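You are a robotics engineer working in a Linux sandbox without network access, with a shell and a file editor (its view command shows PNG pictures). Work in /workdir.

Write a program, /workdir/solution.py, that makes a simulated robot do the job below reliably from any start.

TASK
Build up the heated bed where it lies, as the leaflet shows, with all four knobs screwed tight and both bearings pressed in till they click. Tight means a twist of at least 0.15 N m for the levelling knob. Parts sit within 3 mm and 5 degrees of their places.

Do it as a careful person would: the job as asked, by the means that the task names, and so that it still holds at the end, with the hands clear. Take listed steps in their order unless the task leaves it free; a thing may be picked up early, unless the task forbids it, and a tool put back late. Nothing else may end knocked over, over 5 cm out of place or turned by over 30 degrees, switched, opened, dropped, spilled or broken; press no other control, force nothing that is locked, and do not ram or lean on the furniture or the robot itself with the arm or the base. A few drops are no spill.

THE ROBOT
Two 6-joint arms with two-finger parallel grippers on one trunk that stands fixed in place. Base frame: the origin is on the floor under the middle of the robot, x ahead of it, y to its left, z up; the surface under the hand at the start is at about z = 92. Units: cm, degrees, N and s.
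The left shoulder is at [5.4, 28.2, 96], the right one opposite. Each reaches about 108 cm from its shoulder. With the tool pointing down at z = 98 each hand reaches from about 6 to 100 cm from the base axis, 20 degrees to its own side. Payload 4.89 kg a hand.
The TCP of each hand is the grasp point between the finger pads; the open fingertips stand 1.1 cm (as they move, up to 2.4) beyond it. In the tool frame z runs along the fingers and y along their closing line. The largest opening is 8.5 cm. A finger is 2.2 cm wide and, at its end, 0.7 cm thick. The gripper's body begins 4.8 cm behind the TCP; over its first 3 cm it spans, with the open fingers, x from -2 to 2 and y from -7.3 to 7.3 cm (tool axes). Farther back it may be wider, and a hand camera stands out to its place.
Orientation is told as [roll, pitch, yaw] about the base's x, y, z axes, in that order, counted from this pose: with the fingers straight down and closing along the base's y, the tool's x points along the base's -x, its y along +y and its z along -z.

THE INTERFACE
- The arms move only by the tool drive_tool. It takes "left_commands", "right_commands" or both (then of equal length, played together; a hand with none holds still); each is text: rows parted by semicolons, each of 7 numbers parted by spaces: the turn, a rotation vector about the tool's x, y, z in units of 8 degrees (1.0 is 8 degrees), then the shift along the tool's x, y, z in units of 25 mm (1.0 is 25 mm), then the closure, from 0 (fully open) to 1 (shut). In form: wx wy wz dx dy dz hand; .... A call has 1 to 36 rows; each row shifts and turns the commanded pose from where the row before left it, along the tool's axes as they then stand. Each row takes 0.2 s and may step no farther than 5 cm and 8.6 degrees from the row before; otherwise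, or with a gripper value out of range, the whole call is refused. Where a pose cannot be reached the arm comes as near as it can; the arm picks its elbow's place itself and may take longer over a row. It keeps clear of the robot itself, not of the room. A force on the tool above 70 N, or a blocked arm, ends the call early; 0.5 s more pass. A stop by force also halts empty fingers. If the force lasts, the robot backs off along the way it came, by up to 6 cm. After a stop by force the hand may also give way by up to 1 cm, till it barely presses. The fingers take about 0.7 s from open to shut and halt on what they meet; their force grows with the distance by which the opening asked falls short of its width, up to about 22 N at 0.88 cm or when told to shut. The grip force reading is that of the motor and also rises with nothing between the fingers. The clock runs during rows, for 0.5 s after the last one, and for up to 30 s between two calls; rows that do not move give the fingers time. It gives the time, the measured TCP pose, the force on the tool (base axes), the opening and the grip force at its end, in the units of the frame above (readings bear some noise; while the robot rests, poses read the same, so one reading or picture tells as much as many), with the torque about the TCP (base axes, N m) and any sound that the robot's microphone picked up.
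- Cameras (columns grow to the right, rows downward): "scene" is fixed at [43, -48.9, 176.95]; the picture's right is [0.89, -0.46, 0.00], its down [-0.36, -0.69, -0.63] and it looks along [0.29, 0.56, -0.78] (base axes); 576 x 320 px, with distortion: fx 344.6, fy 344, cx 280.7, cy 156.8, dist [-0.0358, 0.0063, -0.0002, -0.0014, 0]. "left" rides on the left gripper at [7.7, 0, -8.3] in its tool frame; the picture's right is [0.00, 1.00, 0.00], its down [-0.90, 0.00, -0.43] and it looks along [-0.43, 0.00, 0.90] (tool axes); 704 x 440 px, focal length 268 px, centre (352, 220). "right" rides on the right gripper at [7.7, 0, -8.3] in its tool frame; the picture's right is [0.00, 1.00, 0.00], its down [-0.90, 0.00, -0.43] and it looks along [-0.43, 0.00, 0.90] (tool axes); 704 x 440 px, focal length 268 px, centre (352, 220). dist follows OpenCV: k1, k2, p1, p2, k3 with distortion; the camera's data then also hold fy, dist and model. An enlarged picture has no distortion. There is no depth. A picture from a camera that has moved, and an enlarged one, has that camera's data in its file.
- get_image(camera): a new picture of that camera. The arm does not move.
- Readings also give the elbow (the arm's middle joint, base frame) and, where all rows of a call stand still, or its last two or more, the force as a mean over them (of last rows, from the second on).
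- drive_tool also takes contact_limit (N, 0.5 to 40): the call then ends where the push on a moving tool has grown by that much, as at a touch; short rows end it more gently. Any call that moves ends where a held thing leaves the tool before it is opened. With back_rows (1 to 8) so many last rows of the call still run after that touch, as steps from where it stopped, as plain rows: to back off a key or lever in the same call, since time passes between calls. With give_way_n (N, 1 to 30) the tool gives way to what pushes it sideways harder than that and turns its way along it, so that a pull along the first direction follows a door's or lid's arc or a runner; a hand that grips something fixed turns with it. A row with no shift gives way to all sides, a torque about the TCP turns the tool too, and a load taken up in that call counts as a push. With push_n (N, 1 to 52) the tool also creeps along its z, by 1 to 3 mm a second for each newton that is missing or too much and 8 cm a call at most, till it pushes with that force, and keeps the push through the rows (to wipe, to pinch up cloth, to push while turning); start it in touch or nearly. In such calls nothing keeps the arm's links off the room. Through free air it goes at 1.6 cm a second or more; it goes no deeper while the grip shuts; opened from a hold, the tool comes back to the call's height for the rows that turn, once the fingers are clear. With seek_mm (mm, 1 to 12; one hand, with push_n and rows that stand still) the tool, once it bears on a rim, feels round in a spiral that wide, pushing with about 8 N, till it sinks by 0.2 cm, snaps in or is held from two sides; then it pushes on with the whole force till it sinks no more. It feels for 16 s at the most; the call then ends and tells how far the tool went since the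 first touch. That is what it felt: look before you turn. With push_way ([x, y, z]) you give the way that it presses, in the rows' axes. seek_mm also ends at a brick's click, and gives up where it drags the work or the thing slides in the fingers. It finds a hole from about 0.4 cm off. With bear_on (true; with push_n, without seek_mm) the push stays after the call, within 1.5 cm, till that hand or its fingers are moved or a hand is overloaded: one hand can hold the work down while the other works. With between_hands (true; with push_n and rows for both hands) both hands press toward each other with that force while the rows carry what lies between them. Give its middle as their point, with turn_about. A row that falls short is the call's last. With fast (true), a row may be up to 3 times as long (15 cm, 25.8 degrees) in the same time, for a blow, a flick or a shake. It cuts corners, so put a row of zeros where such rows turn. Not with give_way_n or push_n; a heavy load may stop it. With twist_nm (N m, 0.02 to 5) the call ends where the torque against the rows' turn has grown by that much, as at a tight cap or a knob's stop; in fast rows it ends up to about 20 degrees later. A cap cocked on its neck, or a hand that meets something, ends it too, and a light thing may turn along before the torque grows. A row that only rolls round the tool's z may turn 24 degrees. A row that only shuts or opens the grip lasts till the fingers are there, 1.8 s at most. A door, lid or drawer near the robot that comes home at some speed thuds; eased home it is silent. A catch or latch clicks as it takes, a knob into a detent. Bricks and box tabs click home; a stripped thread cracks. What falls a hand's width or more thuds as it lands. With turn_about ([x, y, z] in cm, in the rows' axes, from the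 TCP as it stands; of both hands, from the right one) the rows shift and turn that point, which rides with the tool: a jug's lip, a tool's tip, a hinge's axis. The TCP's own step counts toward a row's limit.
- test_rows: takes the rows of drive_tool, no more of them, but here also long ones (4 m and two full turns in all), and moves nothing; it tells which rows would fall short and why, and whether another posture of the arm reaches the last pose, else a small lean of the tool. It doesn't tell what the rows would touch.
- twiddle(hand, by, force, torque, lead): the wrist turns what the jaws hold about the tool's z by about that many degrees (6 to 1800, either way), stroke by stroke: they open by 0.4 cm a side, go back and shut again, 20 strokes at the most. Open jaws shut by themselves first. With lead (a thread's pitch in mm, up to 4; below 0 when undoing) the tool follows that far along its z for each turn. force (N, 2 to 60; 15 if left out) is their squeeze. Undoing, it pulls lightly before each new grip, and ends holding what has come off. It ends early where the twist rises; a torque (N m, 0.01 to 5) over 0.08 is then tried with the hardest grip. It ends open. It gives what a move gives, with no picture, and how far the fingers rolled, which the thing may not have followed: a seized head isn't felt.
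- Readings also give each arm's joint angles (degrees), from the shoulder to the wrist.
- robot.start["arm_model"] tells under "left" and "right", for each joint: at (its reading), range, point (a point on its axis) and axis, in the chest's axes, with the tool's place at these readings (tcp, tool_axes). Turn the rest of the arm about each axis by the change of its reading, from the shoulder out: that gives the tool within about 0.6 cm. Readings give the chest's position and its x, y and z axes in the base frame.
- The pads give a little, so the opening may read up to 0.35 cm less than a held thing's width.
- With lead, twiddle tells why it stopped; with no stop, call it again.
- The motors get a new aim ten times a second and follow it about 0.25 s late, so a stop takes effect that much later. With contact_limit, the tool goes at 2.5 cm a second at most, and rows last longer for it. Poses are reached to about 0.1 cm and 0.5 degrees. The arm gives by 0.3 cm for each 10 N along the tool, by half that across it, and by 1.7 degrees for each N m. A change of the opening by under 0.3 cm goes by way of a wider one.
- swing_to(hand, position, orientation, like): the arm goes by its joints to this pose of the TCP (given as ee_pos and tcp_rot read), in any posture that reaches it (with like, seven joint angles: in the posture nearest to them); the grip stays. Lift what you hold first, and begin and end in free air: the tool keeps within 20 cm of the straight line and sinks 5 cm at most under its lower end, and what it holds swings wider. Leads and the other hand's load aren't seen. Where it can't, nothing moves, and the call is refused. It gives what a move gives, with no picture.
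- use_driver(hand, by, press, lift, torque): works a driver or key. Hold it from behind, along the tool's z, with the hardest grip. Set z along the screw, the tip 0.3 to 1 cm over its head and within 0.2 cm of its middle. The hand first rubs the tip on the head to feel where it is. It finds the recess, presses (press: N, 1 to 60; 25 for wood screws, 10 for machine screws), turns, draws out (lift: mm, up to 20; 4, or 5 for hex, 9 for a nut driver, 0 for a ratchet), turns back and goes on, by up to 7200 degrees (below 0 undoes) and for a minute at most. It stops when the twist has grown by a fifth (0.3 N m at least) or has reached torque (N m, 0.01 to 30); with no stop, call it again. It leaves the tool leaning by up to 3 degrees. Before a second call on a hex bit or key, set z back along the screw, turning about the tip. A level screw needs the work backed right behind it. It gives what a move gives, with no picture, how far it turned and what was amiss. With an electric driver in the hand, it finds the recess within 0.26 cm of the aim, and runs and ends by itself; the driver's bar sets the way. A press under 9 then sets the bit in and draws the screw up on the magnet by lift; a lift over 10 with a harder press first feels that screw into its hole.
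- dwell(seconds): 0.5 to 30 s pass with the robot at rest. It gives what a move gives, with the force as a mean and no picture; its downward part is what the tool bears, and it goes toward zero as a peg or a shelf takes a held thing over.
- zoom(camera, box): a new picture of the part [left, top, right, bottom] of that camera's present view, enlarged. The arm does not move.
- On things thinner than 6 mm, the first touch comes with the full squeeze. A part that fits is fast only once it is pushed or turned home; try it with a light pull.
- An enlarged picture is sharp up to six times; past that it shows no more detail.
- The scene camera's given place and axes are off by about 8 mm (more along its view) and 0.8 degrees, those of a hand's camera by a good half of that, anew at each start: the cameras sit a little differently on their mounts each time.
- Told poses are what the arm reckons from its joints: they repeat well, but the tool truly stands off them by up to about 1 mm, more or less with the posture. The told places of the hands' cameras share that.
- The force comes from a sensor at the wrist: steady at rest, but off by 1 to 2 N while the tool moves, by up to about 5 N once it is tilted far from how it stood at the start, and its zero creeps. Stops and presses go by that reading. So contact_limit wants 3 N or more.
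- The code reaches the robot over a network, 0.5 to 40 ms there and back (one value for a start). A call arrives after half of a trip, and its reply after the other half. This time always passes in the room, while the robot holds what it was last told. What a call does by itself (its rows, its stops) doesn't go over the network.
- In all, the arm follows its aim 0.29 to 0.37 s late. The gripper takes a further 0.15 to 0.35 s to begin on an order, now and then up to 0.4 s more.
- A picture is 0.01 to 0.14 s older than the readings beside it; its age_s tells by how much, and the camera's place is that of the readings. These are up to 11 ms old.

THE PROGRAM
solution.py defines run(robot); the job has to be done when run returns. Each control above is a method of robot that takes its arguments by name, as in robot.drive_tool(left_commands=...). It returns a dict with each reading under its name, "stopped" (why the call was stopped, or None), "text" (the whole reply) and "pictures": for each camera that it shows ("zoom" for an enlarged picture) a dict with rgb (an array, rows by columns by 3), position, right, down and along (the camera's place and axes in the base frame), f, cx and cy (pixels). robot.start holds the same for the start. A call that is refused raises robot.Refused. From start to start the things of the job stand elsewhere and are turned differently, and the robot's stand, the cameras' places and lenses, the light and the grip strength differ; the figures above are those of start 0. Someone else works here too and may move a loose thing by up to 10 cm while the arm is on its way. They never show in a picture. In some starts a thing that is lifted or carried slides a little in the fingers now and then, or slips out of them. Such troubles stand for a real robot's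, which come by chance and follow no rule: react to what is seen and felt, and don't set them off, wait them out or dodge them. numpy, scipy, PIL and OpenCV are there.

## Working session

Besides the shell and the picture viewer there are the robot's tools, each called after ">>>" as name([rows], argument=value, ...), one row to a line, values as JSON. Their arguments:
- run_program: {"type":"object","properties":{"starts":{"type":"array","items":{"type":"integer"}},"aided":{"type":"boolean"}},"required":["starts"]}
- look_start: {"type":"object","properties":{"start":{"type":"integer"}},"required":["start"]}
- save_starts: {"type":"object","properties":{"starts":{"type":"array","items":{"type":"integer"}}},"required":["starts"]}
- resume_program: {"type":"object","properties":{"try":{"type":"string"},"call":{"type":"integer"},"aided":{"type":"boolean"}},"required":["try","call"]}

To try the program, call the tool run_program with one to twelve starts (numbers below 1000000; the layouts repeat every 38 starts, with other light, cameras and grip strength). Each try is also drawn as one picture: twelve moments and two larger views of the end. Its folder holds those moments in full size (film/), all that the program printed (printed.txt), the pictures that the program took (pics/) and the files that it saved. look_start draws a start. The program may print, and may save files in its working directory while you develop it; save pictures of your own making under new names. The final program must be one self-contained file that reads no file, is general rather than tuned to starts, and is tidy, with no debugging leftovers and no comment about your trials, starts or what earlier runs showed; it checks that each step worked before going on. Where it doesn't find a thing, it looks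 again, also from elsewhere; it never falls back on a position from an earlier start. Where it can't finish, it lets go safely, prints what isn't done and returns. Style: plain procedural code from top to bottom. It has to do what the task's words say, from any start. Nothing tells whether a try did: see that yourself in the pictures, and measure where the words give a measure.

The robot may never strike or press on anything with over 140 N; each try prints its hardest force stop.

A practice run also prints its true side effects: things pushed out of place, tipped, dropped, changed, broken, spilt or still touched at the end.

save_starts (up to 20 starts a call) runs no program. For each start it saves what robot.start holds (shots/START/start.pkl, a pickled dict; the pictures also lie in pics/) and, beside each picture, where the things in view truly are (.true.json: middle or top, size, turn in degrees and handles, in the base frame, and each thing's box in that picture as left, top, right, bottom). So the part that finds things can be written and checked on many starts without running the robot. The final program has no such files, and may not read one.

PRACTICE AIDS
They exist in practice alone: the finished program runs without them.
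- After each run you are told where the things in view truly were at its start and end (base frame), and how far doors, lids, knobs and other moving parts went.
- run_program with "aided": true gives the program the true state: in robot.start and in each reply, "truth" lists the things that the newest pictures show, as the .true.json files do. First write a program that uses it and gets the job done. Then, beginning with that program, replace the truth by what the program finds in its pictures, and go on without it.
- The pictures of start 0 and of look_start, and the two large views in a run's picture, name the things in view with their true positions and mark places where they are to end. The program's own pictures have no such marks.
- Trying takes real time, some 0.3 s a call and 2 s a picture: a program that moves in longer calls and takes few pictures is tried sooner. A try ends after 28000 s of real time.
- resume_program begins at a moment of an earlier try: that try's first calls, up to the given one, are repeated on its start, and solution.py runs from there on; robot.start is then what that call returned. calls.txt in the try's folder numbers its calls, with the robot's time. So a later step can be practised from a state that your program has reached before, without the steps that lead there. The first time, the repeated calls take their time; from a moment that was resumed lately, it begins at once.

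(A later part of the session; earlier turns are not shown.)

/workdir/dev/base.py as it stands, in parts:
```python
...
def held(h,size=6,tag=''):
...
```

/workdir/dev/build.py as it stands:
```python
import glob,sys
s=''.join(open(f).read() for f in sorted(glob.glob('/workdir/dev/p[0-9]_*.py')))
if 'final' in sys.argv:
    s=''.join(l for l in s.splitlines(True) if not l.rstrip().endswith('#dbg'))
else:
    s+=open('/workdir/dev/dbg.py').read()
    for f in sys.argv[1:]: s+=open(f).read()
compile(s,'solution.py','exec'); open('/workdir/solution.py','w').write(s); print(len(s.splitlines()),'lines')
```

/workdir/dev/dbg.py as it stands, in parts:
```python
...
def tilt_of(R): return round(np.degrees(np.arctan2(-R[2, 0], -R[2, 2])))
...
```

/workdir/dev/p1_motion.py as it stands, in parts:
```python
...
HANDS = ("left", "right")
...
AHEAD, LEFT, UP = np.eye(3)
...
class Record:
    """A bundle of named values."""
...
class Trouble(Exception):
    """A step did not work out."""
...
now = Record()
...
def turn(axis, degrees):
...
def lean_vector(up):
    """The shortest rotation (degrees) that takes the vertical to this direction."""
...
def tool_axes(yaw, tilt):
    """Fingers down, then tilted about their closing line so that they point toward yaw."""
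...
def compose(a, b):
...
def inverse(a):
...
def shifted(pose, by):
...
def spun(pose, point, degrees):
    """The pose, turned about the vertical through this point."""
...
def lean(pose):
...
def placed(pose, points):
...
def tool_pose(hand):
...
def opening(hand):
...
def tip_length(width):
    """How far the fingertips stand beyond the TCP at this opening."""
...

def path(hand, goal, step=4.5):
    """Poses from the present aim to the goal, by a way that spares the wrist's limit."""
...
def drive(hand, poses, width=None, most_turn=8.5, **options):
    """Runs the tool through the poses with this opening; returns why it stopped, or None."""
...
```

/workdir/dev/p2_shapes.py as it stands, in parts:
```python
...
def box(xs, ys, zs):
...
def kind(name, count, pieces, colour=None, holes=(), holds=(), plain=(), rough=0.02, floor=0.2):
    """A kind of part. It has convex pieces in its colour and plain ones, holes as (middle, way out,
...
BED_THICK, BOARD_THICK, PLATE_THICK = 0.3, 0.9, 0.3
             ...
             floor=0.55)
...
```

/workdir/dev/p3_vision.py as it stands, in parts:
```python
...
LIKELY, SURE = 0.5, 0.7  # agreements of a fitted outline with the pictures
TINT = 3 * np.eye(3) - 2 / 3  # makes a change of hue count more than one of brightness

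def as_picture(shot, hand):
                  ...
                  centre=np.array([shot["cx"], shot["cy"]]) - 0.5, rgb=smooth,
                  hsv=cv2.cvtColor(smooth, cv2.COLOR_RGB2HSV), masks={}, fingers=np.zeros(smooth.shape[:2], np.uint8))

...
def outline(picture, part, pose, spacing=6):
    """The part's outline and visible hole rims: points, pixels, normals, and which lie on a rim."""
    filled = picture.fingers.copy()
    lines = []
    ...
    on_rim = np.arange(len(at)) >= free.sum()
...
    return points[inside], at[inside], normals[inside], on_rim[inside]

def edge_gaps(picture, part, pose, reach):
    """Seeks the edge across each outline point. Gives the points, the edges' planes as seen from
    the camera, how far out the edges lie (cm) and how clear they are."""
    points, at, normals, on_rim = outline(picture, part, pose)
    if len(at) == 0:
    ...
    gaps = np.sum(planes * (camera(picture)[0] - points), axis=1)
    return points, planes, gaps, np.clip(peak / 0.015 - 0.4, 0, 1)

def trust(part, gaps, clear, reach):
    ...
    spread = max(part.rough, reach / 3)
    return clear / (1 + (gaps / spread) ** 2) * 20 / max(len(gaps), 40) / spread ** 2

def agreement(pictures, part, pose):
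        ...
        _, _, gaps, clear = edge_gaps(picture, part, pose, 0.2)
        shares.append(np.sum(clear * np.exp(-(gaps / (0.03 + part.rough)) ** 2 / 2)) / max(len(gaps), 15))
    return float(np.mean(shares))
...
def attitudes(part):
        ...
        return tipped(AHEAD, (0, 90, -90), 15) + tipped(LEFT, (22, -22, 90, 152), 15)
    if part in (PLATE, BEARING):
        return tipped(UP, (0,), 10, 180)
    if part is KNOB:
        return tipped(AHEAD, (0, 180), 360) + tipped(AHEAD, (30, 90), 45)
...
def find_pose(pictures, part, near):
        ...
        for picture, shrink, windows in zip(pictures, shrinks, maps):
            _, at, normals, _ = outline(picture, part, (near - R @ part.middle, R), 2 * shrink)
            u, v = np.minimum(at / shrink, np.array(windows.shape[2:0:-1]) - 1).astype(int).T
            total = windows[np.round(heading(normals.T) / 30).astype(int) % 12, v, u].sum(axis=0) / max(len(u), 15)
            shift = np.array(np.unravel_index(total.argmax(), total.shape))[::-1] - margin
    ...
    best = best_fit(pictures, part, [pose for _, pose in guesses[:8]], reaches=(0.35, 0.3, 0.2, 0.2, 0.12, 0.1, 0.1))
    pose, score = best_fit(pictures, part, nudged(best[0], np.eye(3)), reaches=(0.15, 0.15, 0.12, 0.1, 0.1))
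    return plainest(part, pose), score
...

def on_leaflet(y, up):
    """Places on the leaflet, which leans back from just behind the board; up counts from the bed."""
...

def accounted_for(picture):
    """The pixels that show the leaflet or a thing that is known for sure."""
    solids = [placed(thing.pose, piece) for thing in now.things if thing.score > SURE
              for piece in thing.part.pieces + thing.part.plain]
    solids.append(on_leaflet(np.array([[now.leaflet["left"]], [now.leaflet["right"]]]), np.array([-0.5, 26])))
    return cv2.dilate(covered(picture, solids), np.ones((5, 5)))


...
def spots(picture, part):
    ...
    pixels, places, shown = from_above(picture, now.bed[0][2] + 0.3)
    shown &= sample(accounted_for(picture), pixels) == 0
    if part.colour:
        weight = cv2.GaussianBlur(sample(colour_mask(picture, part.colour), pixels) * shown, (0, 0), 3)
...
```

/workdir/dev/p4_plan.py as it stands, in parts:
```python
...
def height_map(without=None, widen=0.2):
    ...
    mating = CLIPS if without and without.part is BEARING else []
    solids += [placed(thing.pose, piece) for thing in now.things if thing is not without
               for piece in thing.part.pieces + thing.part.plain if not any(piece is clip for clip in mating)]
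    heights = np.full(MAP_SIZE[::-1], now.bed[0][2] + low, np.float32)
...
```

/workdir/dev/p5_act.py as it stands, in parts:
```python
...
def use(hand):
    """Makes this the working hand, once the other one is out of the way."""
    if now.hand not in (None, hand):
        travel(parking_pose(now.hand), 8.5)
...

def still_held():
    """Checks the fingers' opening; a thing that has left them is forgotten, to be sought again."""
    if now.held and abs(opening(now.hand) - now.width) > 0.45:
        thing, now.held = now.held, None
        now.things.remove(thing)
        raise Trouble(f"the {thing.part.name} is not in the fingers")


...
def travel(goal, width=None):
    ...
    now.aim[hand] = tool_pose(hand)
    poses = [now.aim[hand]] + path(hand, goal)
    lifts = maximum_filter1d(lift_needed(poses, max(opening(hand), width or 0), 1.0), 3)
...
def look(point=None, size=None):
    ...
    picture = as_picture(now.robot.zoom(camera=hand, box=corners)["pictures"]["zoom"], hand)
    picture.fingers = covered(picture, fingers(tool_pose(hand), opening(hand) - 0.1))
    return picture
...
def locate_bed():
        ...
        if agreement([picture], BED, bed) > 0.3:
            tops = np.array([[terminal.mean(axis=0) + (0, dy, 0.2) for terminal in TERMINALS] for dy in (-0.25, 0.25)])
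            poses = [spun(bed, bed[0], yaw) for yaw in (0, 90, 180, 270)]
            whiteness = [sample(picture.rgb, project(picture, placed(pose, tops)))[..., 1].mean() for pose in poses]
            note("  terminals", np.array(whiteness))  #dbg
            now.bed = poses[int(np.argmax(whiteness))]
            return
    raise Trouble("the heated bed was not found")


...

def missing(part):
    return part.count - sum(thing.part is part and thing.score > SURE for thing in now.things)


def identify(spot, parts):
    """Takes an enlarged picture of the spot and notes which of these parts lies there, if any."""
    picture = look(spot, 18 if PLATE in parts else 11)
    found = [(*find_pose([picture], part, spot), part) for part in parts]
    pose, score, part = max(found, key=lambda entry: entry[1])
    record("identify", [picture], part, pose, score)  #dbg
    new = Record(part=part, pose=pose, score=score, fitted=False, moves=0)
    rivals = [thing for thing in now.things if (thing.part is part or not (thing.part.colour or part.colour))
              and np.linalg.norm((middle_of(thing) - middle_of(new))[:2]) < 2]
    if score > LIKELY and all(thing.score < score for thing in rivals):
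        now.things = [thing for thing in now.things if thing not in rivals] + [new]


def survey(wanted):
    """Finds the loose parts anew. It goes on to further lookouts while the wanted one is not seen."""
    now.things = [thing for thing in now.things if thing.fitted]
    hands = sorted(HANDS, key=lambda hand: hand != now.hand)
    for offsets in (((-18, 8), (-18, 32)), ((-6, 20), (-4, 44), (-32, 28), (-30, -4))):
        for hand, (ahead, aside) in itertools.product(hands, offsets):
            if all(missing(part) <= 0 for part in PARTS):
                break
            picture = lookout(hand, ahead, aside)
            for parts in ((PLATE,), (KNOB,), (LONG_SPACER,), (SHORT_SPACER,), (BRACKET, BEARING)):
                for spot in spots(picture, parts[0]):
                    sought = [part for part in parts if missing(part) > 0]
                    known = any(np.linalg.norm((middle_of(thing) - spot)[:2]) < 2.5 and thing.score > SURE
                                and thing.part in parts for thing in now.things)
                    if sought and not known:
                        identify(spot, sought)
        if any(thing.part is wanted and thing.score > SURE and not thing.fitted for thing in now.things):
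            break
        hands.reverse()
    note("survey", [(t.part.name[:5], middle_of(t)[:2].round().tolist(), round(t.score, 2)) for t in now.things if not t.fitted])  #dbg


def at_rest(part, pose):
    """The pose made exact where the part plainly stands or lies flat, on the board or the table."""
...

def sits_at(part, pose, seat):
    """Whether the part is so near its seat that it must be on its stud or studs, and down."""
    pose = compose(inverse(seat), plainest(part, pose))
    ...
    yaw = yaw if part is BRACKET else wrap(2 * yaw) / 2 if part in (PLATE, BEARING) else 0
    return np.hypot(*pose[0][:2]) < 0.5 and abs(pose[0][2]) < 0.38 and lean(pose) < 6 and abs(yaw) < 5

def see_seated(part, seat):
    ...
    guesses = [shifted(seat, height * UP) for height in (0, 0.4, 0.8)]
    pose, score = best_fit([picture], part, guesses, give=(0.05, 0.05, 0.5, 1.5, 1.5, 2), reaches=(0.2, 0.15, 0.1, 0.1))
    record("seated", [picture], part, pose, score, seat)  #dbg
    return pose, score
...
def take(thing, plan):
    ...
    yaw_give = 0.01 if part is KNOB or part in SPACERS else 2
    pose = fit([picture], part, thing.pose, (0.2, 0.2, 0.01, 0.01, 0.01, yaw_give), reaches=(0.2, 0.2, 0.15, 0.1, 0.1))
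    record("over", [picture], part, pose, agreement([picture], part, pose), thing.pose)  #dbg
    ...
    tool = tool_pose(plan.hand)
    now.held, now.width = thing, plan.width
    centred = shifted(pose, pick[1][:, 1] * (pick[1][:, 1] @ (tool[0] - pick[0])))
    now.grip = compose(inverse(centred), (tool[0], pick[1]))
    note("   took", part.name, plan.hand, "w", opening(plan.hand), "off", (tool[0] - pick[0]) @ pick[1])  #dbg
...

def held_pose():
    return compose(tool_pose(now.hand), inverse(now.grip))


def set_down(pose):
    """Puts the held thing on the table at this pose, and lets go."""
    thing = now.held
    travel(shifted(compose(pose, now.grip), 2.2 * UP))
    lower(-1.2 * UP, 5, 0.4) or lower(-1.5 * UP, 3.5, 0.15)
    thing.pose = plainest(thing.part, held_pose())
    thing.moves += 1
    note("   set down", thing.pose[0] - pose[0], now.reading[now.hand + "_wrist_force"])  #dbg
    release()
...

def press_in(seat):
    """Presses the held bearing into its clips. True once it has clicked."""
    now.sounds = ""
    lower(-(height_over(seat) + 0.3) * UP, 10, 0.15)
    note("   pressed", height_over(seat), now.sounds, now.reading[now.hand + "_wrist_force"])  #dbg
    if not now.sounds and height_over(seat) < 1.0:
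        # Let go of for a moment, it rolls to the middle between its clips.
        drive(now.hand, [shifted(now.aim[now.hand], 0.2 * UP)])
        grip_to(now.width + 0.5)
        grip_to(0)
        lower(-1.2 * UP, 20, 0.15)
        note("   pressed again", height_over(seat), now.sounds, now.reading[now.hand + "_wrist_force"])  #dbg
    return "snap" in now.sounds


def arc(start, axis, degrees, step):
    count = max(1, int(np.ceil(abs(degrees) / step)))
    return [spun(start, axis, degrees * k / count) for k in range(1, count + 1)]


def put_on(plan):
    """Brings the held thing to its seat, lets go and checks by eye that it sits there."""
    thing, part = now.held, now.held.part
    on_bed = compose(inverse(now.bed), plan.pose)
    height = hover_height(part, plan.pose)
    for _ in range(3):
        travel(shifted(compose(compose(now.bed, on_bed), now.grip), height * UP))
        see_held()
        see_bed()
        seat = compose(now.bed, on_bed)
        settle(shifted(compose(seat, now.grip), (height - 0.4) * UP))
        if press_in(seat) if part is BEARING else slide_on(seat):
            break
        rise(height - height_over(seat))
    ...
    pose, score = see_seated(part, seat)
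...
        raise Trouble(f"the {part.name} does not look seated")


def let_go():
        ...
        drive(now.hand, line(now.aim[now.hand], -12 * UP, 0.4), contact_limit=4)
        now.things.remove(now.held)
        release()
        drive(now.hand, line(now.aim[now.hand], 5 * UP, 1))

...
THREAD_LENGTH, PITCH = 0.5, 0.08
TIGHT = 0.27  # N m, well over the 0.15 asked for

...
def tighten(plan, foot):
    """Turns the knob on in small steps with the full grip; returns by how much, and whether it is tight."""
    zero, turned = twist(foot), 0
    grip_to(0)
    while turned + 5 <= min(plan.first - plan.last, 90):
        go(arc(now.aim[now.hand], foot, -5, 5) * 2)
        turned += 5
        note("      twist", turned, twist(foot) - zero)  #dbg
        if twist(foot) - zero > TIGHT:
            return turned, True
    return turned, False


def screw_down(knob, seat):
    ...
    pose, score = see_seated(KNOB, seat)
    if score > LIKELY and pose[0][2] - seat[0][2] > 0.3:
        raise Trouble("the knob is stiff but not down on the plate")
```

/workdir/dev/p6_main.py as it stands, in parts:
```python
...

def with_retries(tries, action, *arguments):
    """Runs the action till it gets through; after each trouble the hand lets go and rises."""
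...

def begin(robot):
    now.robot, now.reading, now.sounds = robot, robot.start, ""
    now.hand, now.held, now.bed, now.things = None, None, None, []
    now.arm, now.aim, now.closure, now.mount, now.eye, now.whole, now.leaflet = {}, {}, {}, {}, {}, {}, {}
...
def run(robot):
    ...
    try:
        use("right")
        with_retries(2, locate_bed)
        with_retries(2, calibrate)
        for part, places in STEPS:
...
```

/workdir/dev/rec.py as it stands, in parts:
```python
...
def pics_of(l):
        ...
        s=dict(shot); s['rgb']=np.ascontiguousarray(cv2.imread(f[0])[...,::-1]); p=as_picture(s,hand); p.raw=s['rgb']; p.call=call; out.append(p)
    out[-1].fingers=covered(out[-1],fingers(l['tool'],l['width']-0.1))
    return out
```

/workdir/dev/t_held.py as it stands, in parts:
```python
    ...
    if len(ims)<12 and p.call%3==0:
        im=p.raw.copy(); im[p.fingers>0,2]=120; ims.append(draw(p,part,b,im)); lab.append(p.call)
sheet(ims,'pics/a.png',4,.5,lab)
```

View /workdir/pics/a.png

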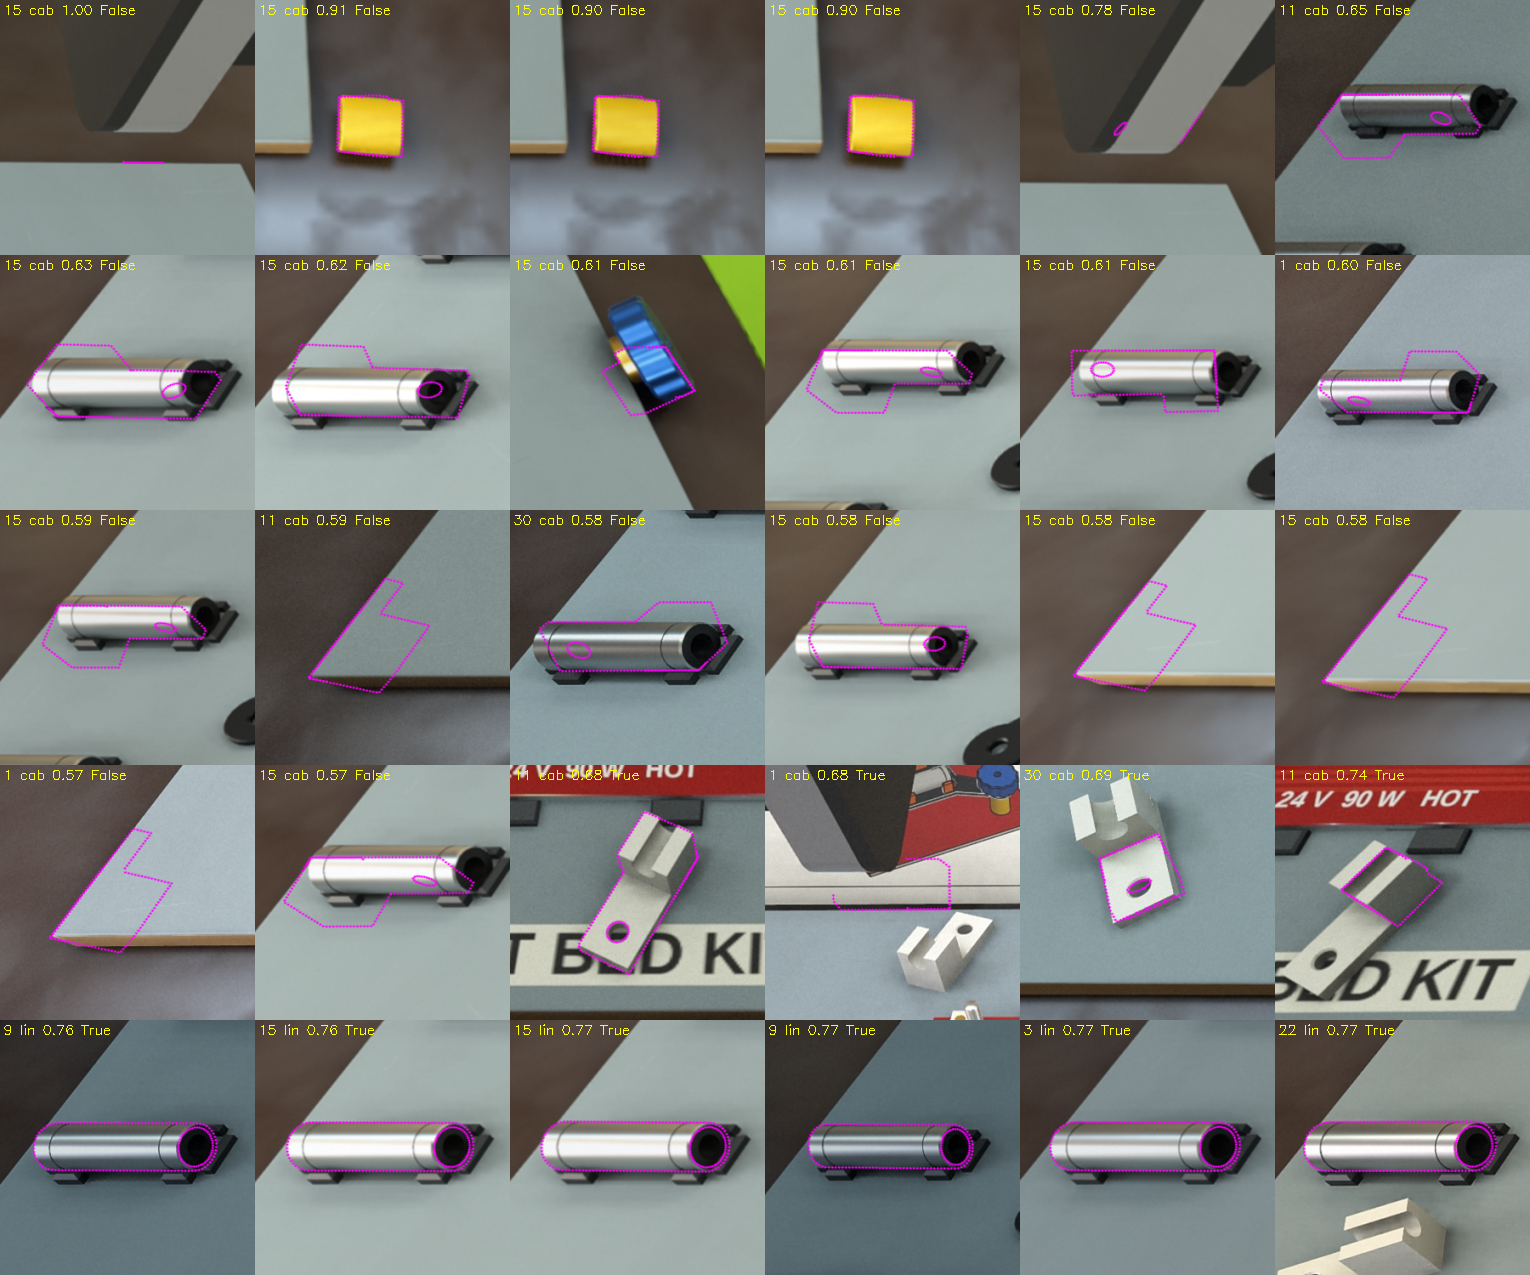

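```bash
cd /workdir; grep "examine lev\|identify lev" runs/013_start9/log.txt | cut -c1-120 | tail -6; sed -n '208,214p' runs/013_start9/calls.txt; cat > /tmp/t.py <<'E'
exec(open('/workdir/dev/rec.py').read())
D=[]
for run in sorted(os.path.basename(r) for r in glob.glob('runs/01[13]_*')):
  for l in load_log(run):
    if l['tag'] in('examine','over') and l['part']=='cable bracket' and l['score']>.72 and l['pics'][0][0]<75: D.append((l,pics_of(l)))
print(len(D))
def br(g,z,hr=.3):
    P=[box((-0.8, 3.1), (-0.8, 0.8), (0, 0.4)), box((1.6, 3.1), (-0.8, 0.8), (0, z))]+[box((1.6,3.1),(s*g,s*.8),(0,1.6)) for s in (1,-1)]
    return kind('b',1,P,holes=[(0.4 * UP, UP, hr), (0 * UP, -UP, hr)])
for g,z,hr in ((.01,1.6,.3),(.25,.8,.3),(.3,.8,.3),(.35,.8,.3),(.4,.8,.3),(.35,.65,.3),(.35,.95,.3),(.35,1.1,.3),(.35,.8,.32)):
    S=[]
    for l,ps in D:
        now.mount=l['mount']; b=br(g,z,hr); S.append(best_fit(ps,b,[l['pose']],reaches=(.1,.1))[1])
    print(g,z,hr,np.mean(S).round(3),np.min(S).round(3))
E
python /tmp/t.py
```

```text
   322 c204    examine levellin 0.90 true [-0.01  0.02 -0.03] 0 at [ 66.79 -16.78  93.57] lean 1.65
   354 c219    examine levellin 0.91 true [-0.06 -0.    0.03] 0 at [ 85.54 -23.5   93.63] lean 2.35
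   513 c314    examine levellin 0.90 true [-0.08 -0.    0.06] 0 at [ 85.02 -29.8   93.66] lean 2.28
   672 c409    examine levellin 0.89 true [-0.04  0.06 -0.03] 0 at [ 84.86 -43.14  92.87] lean 2.31
   824 c498    identify levellin 0.90 true [-0.2   0.08  0.22] 0 at [ 70.4  -10.62  93.82] lean 2.33
   830 c504    examine levellin 0.91 true [-0.08  0.08  0.01] 0 at [ 70.52 -10.62  93.61] lean 2.09
208 331.9 s drive_tool
209 333.6 s drive_tool
210 334.8 s drive_tool
211 336.3 s drive_tool
212 338.6 s drive_tool
213 339.8 s drive_tool
214 341.4 s drive_tool
38
0.01 1.6 0.3 0.892 0.754
0.25 0.8 0.3 0.891 0.729
0.3 0.8 0.3 0.895 0.722
0.35 0.8 0.3 0.884 0.722
0.4 0.8 0.3 0.869 0.71
0.35 0.65 0.3 0.88 0.718
0.35 0.95 0.3 0.894 0.729
0.35 1.1 0.3 0.894 0.733
0.35 0.8 0.32 0.866 0.703
```

```bash
cd /workdir; python - <<'E'
exec(open('dev/sub.py').read())
# ---- vision
sub('p3',"masks={}, fingers=np.zeros(smooth.shape[:2], np.uint8))","masks={}, hidden=np.zeros(smooth.shape[:2], np.uint8))")
sub('p3','''    """The part's outline and visible hole rims: points, pixels, normals, and which lie on a rim."""
    filled = picture.fingers.copy()''','''    """The part's outline and hole rims, as far as they show: points, pixels, normals, which of them
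    lie on a rim, and the count to judge them by, which is more than theirs where most are hidden."""
    filled = np.zeros_like(picture.hidden)''')
sub('p3','''    inside = np.all((at > 4) & (at + 5 < filled.shape[::-1]), axis=1)
    return points[inside], at[inside], normals[inside], on_rim[inside]''','''    shown = np.all((at > 4) & (at + 5 < filled.shape[::-1]), axis=1)
    shown &= sample(picture.hidden, (at + 2.5 * normals)[None])[0] == 0
    return points[shown], at[shown], normals[shown], on_rim[shown], max(shown.sum(), 0.55 * len(at), 15)''')
sub('p3','''    the camera, how far out the edges lie (cm) and how clear they are."""
    points, at, normals, on_rim = outline(picture, part, pose)''','''    the camera, how far out the edges lie (cm) and their weights, which add up to 1 if all are clear."""
    points, at, normals, on_rim, count = outline(picture, part, pose)''')
sub('p3',"return points, planes, gaps, np.clip(peak / 0.015 - 0.4, 0, 1)","return points, planes, gaps, np.clip(peak / 0.015 - 0.4, 0, 1) / count")
sub('p3',"return clear / (1 + (gaps / spread) ** 2) * 20 / max(len(gaps), 40) / spread ** 2","return 20 * clear / (spread ** 2 + gaps ** 2)")
sub('p3',"/ 2)) / max(len(gaps), 15))","/ 2)))")
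sub('p3','''            _, at, normals, _ = outline(''','''            _, at, normals, _, count = outline(''')
sub('p3',".sum(axis=0) / max(len(u), 15)",".sum(axis=0) / count")
sub('p3','''    if part in (PLATE, BEARING):
        return tipped(UP, (0,), 10, 180)
''','''    if part is PLATE:
        return tipped(UP, (0,), 10, 180) + tipped(AHEAD, (15,), 15) + tipped(LEFT, (15,), 15)
    if part is BEARING:
        return tipped(UP, (0,), 10, 180)
''')
sub('p3','''def accounted_for(picture):
    """The pixels that show the leaflet or a thing that is known for sure."""
    solids = [placed(thing.pose, piece) for thing in now.things if thing.score > SURE
              for piece in thing.part.pieces + thing.part.plain]
    solids.append(on_leaflet(np.array([[now.leaflet["left"]], [now.leaflet["right"]]]), np.array([-0.5, 26])))
    return cv2.dilate(covered(picture, solids), np.ones((5, 5)))
''','''def known_things(but=None):
    return [thing for thing in now.things if thing.score > SURE and thing is not but]


def lookalikes(picture, part, but=None):
    """The pixels of known things that could be taken for this part."""
    solids = [placed(thing.pose, piece) for thing in known_things(but) if thing.part is part or not part.colour
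              for piece in thing.part.pieces + ([] if thing.fitted else thing.part.plain)]
    return cv2.dilate(covered(picture, solids), disc(picture.f / 220))
''')
sub('p3','''    shown &= sample(accounted_for(picture), pixels) == 0
''','''    leaflet = on_leaflet(np.array([[now.leaflet["left"]], [now.leaflet["right"]]]), np.array([-0.5, 26]))
    shown &= sample(lookalikes(picture, part) | cv2.dilate(covered(picture, [leaflet]), disc(1)), pixels) == 0
''')
sub('p4',"for thing in now.things if thing is not without\n","for thing in known_things(without)\n")
# ---- acting
sub('p5','''    """Checks the fingers' opening; a thing that has left them is forgotten, to be sought again."""
    if now.held and abs(opening(now.hand) - now.width) > 0.45:
        thing, now.held = now.held, None
        now.things.remove(thing)
        raise Trouble(f"the {thing.part.name} is not in the fingers")
''','''    """Checks the fingers' opening."""
    if now.held and abs(opening(now.hand) - now.width) > 0.45:
        raise Trouble(f"the {lose_held().part.name} is not in the fingers")
''')
sub('p5','''def still_held():''','''def held_pose():
    return compose(tool_pose(now.hand), inverse(now.grip))


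def lose_held():
    """Notes that the held thing has left the fingers, so that it is first sought below them."""
    thing, pose = now.held, held_pose()
    thing.pose, now.held = shifted(pose, -over(height_map(without=thing), pose[0][None]) * UP), None
    return thing


def still_held():''')
sub('p5','''def held_pose():
    return compose(tool_pose(now.hand), inverse(now.grip))


def set_down''','''def set_down''')
sub('p5',"poses = [now.aim[hand]] + path(hand, goal)","poses = [now.aim[hand]] + path(hand, goal, 2.5 if now.held else 4.5)")
sub('p1',"def path(hand, goal, step=4.5):","def path(hand, goal, step):")
sub('p5',"picture.fingers = covered(","picture.hidden = covered(")
s=open('dev/p5_act.py').read()
a=s.index("def missing(part):"); b=s.index("def sits_at(")
s=s[:a]+'''def missing(part):
    return part.count - sum(thing.part is part for thing in known_things())


def identify(spot, parts):
    """Takes an enlarged picture of the spot and notes which of these parts lies there, if any."""
    picture = look(spot, 18 if PLATE in parts else 11)
    picture.hidden |= lookalikes(picture, parts[0])
    found = [(*find_pose([picture], part, spot), part) for part in parts]
    pose, score, part = max(found, key=lambda entry: entry[1])
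    record("identify", [picture], part, pose, score)  #dbg
    new = Record(part=part, pose=pose, score=score, fitted=False, takes=0)
    rivals = [thing for thing in now.things if thing.part in parts and not thing.fitted
              and np.linalg.norm((middle_of(thing) - middle_of(new))[:2]) < 1.5]
    if score > LIKELY and all(thing.score < score for thing in rivals):
        now.things = [thing for thing in now.things if thing not in rivals] + [new]


def survey(offsets):
    """Seeks the parts that are not known for sure, from lookouts at these offsets on both sides of the bed."""
    now.things = known_things()
    for hand, (ahead, aside) in itertools.product(sorted(HANDS, key=lambda hand: hand != now.hand), offsets):
        if all(missing(part) <= 0 for part in PARTS):
            break
        picture = lookout(hand, ahead, aside)
        for parts in ((PLATE,), (KNOB,), (LONG_SPACER,), (SHORT_SPACER,), (BEARING, BRACKET)):
            for spot in spots(picture, parts[0]):
                sought = [part for part in parts if missing(part) > 0]
                if sought:
                    identify(spot, sought)
    note("survey", " ".join(f"{t.part.name[:3]}{middle_of(t)[:2].round().astype(int)}{t.score:.2f}" for t in now.things if not t.fitted))  #dbg


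def at_rest(pictures, part, pose):
    """The pose made exact where the part plainly stands or lies flat, on the board or the table."""
    middle, R = placed(pose, part.middle), pose[1]
    highest = np.argmax(abs(R[2]))
    tip = lean_vector(R[:, highest] * np.sign(R[2, highest]))
    if np.linalg.norm(tip) > {PLATE: 2.5, BEARING: 25}.get(part, 7):
        return pose
    R = turn(tip, -1) @ R
    flat = middle - R @ part.middle, R
    if part is BEARING:
        flat, score = best_fit(pictures, part, nudged(flat, np.eye(3)), give=(1, 1, 1, 0.01, 0.01, 10), reaches=FINE)
        if score < agreement(pictures, part, pose) - 0.08:
            return pose
    for ground in now.bed[0][2] - np.array([BED_THICK, BED_THICK + BOARD_THICK]):
        gap = ground - placed(flat, part.points)[:, 2].min()
        if -0.14 < gap < 0.25:
            return shifted(flat, gap * UP)
    return flat


def examine(thing):
    """Measures how the thing lies, from two or three sides. One that isn't there is forgotten: False."""
    part, middle = thing.part, middle_of(thing)
    use(min(HANDS, key=lambda hand: np.linalg.norm(middle - now.arm[hand].base) - 6 * (hand == now.hand)))
    pictures = []
    for swing in (-35, 35, 0):
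        view(middle, swing, 10 if swing else -15, 23)
        pictures.append(look(middle, 18 if part is PLATE else 13))
        pictures[-1].hidden |= lookalikes(pictures[-1], part, thing)
        if len(pictures) > 1:
            pose, score = find_pose(pictures, part, middle)
            record("examine", pictures, part, pose, score)  #dbg
            if score > SURE or score < LIKELY - 0.15:
                break
    if score < LIKELY + (0 if part.colour else 0.1):
        now.things.remove(thing)
        return False
    thing.pose, thing.score = at_rest(pictures, part, pose), 1
    return True


def move_bed(bed):
    """Notes the bed's new pose; what is fitted has moved with it."""
    for thing in now.things:
        if thing.fitted:
            thing.pose = compose(compose(bed, inverse(now.bed)), thing.pose)
    now.bed = bed


def see_bed():
    """The bed has some play between its stops: finds where it is now, as the working arm sees it."""
    picture = look(tool_pose(now.hand)[0] * (0.5, 0.5, 0) + now.bed[0] * (0.5, 0.5, 1), 26)
    bed = fit([picture], BED, now.bed, (0.15, 0.15, 0.001, 0.001, 0.001, 0.7), reaches=(0.4, 0.3, 0.2, 0.12, 0.1))
    score = agreement([picture], BED, bed)
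    record("bed", [picture], BED, bed, score, now.bed)  #dbg
    moved, better = best_fit([picture], BED, nudged(now.bed, 4 * np.eye(3)[:2]), give=(3, 3, 0.001, 0.001, 0.001, 5),
                             reaches=(1.2, 0.8, 0.5, 0.3, 0.2, 0.12, 0.1))
    if better > score + 0.12:
        note("   BED MOVED", moved[0] - now.bed[0], better)  #dbg
        bed, score = moved, better
    if score < 0.2:
        now.bed_lost = True
        raise Trouble("the heated bed is not where it was")
    move_bed(bed)


def see_held():
    """Finds how the held thing sits in the fingers by now; if it has slid, then most likely downward."""
    part, guess, axes = now.held.part, held_pose(), tool_pose(now.hand)[1]
    picture = look_at(part, guess, 2.5)
    pose, score = best_fit([picture], part, [guess], give=(0.06, 0.03, 0.15, 0.3, 2, 0.5), axes=axes, reaches=FINE)
    for guesses, give in (([shifted(guess, -depth * UP) for depth in (0.25, 0.5, 0.8)], (0.06, 0.03, 0.15, 0.3, 5, 0.5)),
                          (nudged(guess, axes.T[::2]), (0.3, 0.03, 0.3, 0.3, 15, 0.5))):
        slid, better = best_fit([picture], part, guesses, give=give, axes=axes, reaches=FINE)
        if better > score + 0.08:
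            pose, score = slid, better
        if score > LIKELY:
            break
    record("held", [picture], part, pose, score, guess)  #dbg
    if score < LIKELY - 0.15:
        raise Trouble(f"the {part.name} has shifted in the fingers")
    now.grip = compose(inverse(pose), tool_pose(now.hand))


'''+s[b:]
a=s.index("def press_in(seat):"); b=s.index("def arc(")
s=s[:a]+'''def press_in(seat):
    """Presses the held bearing into its clips. True once it has clicked or lies between them."""
    now.sounds = ""
    drive(now.hand, line(now.aim[now.hand], -(height_over(seat) + 0.3) * UP, 0.15), contact_limit=20)
    note("   pressed", height_over(seat), now.sounds, now.reading[now.hand + "_wrist_force"])  #dbg
    if "snap" not in now.sounds:
        still_held()
    return height_over(seat) < 0.75


def press_home(bearing, seat):
    """Presses a bearing that lies between its clips right down, with shut fingers."""
    heights = height_map(without=bearing)
    plans = []
    for hand, tilt, yaw in itertools.product(HANDS, (0, 10, 20, 30), (0, 180)):
        axes = seat[1] @ tool_axes(yaw, tilt)
        pose = placed(seat, BEARING.middle) - axes[:, 2] * (BEARING.middle[2] + tip_length(0)), axes
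        plans.append((strain(hand, pose, 3, (0,), heights) + tilt / 5, hand, pose))
    cost, hand, pose = min(plans, key=lambda plan: plan[0])
    if cost == np.inf:
        raise Trouble("no hand can press the bearing in")
    use(hand)
    travel(shifted(pose, 3 * UP), 0)
    settle(shifted(pose, 1.2 * UP))
    lower(-2 * UP, 20, 0.15)
    height = tool_pose(hand)[0][2] - pose[0][2]
    note("   pressed home", height, now.sounds, now.reading[now.hand + "_wrist_force"])  #dbg
    rise(3)
    if not -0.45 < height < 0.25:
        raise Trouble("the bearing did not click in")


'''+s[b:]
open('dev/p5_act.py','w').write(s)
sub('p5','''    return np.hypot(*pose[0][:2]) < 0.5 and abs(pose[0][2]) < 0.38 and lean(pose) < 6 and abs(yaw) < 5''','''    highest = 0.85 if part is BEARING else 0.38
    return np.hypot(*pose[0][:2]) < 0.5 and -0.38 < pose[0][2] < highest and lean(pose) < 6 and abs(yaw) < 5''')
sub('p5','''    """Whether the part is so near its seat that it must be on its stud or studs, and down."""''','''    """Whether the part is so near its seat that it must be down on its stud, or between its clips."""''')
sub('p5',"reaches=(0.2, 0.15, 0.1, 0.1))\n    record(\"seated\"","reaches=FINE)\n    record(\"seated\"")
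sub('p5',"yaw_give), reaches=(0.2, 0.2, 0.15, 0.1, 0.1))","yaw_give), reaches=FINE)")
sub('p3',"reaches=(0.15, 0.15, 0.12, 0.1, 0.1))","reaches=FINE)")
sub('p3',"TINT = 3","FINE = (0.18, 0.15, 0.12, 0.1, 0.1)  # how far (cm) edges are sought, round by round, from a close guess\nTINT = 3")
sub('p5',"    now.held, now.width = thing, plan.width\n","    now.held, now.width = thing, plan.width\n    thing.takes += 1\n")
sub('p5',"    thing.moves += 1\n","")
sub('p5','''    if part is not BEARING and (score < LIKELY - 0.15 or not sits_at(part, pose, seat)):
        raise Trouble(f"the {part.name} does not look seated")
''','''    if score < LIKELY - 0.15 or not sits_at(part, pose, seat):
        raise Trouble(f"the {part.name} does not look seated")
    if part is BEARING and ("snap" not in now.sounds or pose[0][2] - seat[0][2] > 0.3):
        press_home(thing, seat)
''')
sub('p5','''        now.things.remove(now.held)
        release()
''','''        lose_held()
        grip_to(now.width + JUST_OPEN)
''')
sub('p5','''            tops = np.array([[terminal.mean(axis=0) + (0, dy, 0.2) for terminal in TERMINALS] for dy in (-0.25, 0.25)])
            poses = [spun(bed, bed[0], yaw) for yaw in (0, 90, 180, 270)]
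            whiteness = [sample(picture.rgb, project(picture, placed(pose, tops)))[..., 1].mean() for pose in poses]
            note("  terminals", np.array(whiteness))  #dbg
            now.bed = poses[int(np.argmax(whiteness))]
            return
''','''            poses = [spun(bed, bed[0], yaw) for yaw in (0, 90, 180, 270)]
            if now.bed is None:
                now.bed = max(poses, key=lambda pose: terminals_shine(picture, pose))
            move_bed(max(poses, key=lambda pose: pose[1][:, 0] @ now.bed[1][:, 0]))
            now.bed_lost = False
            return
''')
sub('p3','''def on_leaflet(y, up):''','''def terminals_shine(picture, bed):
    """How white the picture is where a bed at this pose has its terminals."""
    tops = np.array([[terminal.mean(axis=0) + (0, dy, 0.2) for terminal in TERMINALS] for dy in (-0.25, 0.25)])
    return sample(picture.rgb, project(picture, placed(bed, tops)))[..., 1].mean()


def on_leaflet(y, up):''')
sub('p5','''    """Turns the knob on in small steps with the full grip; returns by how much, and whether it is tight."""
    zero, turned = twist(foot), 0
    grip_to(0)
    while turned + 5 <= min(plan.first - plan.last, 90):
        go(arc(now.aim[now.hand], foot, -5, 5) * 2)
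        turned += 5
        note("      twist", turned, twist(foot) - zero)  #dbg
        if twist(foot) - zero > TIGHT:
            return turned, True
    return turned, False
''','''    """Turns the knob on in small steps with the full grip, till the twist is firm or the fingers
    slip round a tight knob. Returns by how much they turned, and whether it is tight."""
    zero, twists = twist(foot), [0]
    grip_to(0)
    while max(twists) < FIRM and 6 * len(twists) <= min(plan.first - plan.last, 96):
        go(arc(now.aim[now.hand], foot, -6, 6))
        twists.append(twist(foot) - zero)
    note("      twists", np.array(twists))  #dbg
    return 6 * (len(twists) - 1), max(twists) > TIGHT
''')
sub('p5',"TIGHT = 0.27  # N m, well over the 0.15 asked for","TIGHT, FIRM = 0.22, 0.3  # N m: the least twist that is accepted, and the one aimed at")
sub('p5','''    if score > LIKELY and pose[0][2] - seat[0][2] > 0.3:''','''    if score > LIKELY and pose[0][2] - seat[0][2] > 0.3:''')
s=open('dev/p6_main.py').read()
a=s.index("def with_retries"); b=s.index("def begin(")
s=s[:a]+'''NEAR_LOOKOUTS = ((-18, 8), (-18, 32))
OTHER_LOOKOUTS = ((-6, 20), (-4, 44), (-32, 28), (-30, -4))


def with_retries(tries, action, *arguments):
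    """Runs the action till it gets through; after each trouble the hand lets go and rises."""
    for left in reversed(range(tries)):
        try:
            if now.bed_lost:
                locate_bed()
            return action(*arguments)
        except Trouble as trouble:
            note("TROUBLE", trouble)  #dbg
            let_go()
            if not left:
                raise


def loose_thing(part):
    """A loose part of this kind, freshly measured: one that was begun with, else the nearest to the bed."""
    for lookouts in (NEAR_LOOKOUTS, NEAR_LOOKOUTS, OTHER_LOOKOUTS):
        if missing(part) > 0 and not any(thing.takes and not thing.fitted for thing in now.things):
            survey(lookouts)
        things = [thing for thing in now.things if thing.part is part and not thing.fitted]
        for thing in sorted(things, key=lambda thing: (-thing.takes, -min(thing.score, SURE),
                                                       np.linalg.norm(thing.pose[0] - now.bed[0]))):
            if examine(thing):
                return thing
            if thing.score > SURE:
                break
    raise Trouble(f"no loose {part.name} was found")


def fit_one(part, places):
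    """Gets one loose part onto one of these free places, by way of the table where it lies badly.
    Returns the thing and the index of its place."""
    start = THREAD_LENGTH * UP if part is KNOB else 0
    for _ in range(5):
        thing = loose_thing(part)
        seats = [compose(now.bed, (place + start, np.eye(3))) for place in places]
        nearest = min(seats, key=lambda seat: np.linalg.norm(seat[0] - thing.pose[0]))
        if sits_at(part, thing.pose, nearest):
            if part is BEARING:
                press_home(thing, nearest)
            break
        plan = plan_to_seat(thing, seats) if lean(thing.pose) < 8 else None
        aside = plan_to_table(thing) if plan is None or (plan.cost > 7 and not thing.takes) else None
        if not (plan or aside):
            raise Trouble(f"no hand can take the {part.name} as it lies")
        note("plan", part.name, "aside" if aside else "direct", (aside or plan).hand, (aside or plan).cost, "tilt", *[tilt_of(compose(p, (aside or plan).grip)[1]) for p in (thing.pose, (aside or plan).pose)])  #dbg
        take(thing, aside or plan)
        if not aside:
            put_on(plan)
            break
        set_down(aside.pose)
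    else:
        raise Trouble(f"the {part.name} would not lie well")
    on_bed = compose(inverse(now.bed), thing.pose)[0]
    return thing, int(np.argmin([np.linalg.norm(place - on_bed) for place in places]))


'''+s[b:]
s=s.replace("now.hand, now.held, now.bed, now.things = None, None, None, []",'now.hand, now.held, now.bed, now.bed_lost, now.things = "right", None, None, True, []')
s=s.replace('''        use("right")
        with_retries(2, locate_bed)
        with_retries(2, calibrate)''','''        with_retries(3, calibrate)''')
open('dev/p6_main.py','w').write(s)
sub('p5',"    if now.hand not in (None, hand):","    if now.hand != hand:")
sub('dev/rec.py',"out[-1].fingers=","out[-1].hidden=")
sub('dev/t_held.py',"p.fingers","p.hidden")
E
python dev/build.py; grep -n "moves\|accounted_for\|misfit" dev/p*.py
```

```text
1531 lines
```

```bash
cd /workdir; ls; ls dev; wc -l dev/p*.py dev/dbg.py solution.py; ls runs | tail -20
```

```text
dev
pics
runs
shots
solution.py
start0
tools_truth.py
ba0.py
base.py
build.py
c0.npy
collect.py
data.py
dbg.py
env.py
held.py
lay.py
mlog.py
mont.py
mounts.pkl
p1_motion.py
p2_shapes.py
p3_vision.py
p4_plan.py
p5_act.py
p6_main.py
rec.py
rect.py
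show.py
sub.py
t_bedview.py
t_cal.py
t_fit.py
t_held.py
t_leaf.py
t_leaf2.py
t_pale.py
t_pl.py
t_plan.py
t_spots.py
t_why.py
x_tight.py
   194 dev/p1_motion.py
    64 dev/p2_shapes.py
   367 dev/p3_vision.py
   203 dev/p4_plan.py
   548 dev/p5_act.py
   111 dev/p6_main.py
    44 dev/dbg.py
  1531 solution.py
  3062 total
010_start3
010_start30
010_start4
010_start5
010_start9
011_start11
011_start33
012_start13
013_start1
013_start12
013_start13
013_start15
013_start17
013_start22
013_start23
013_start3
013_start30
013_start4
013_start5
013_start9
```

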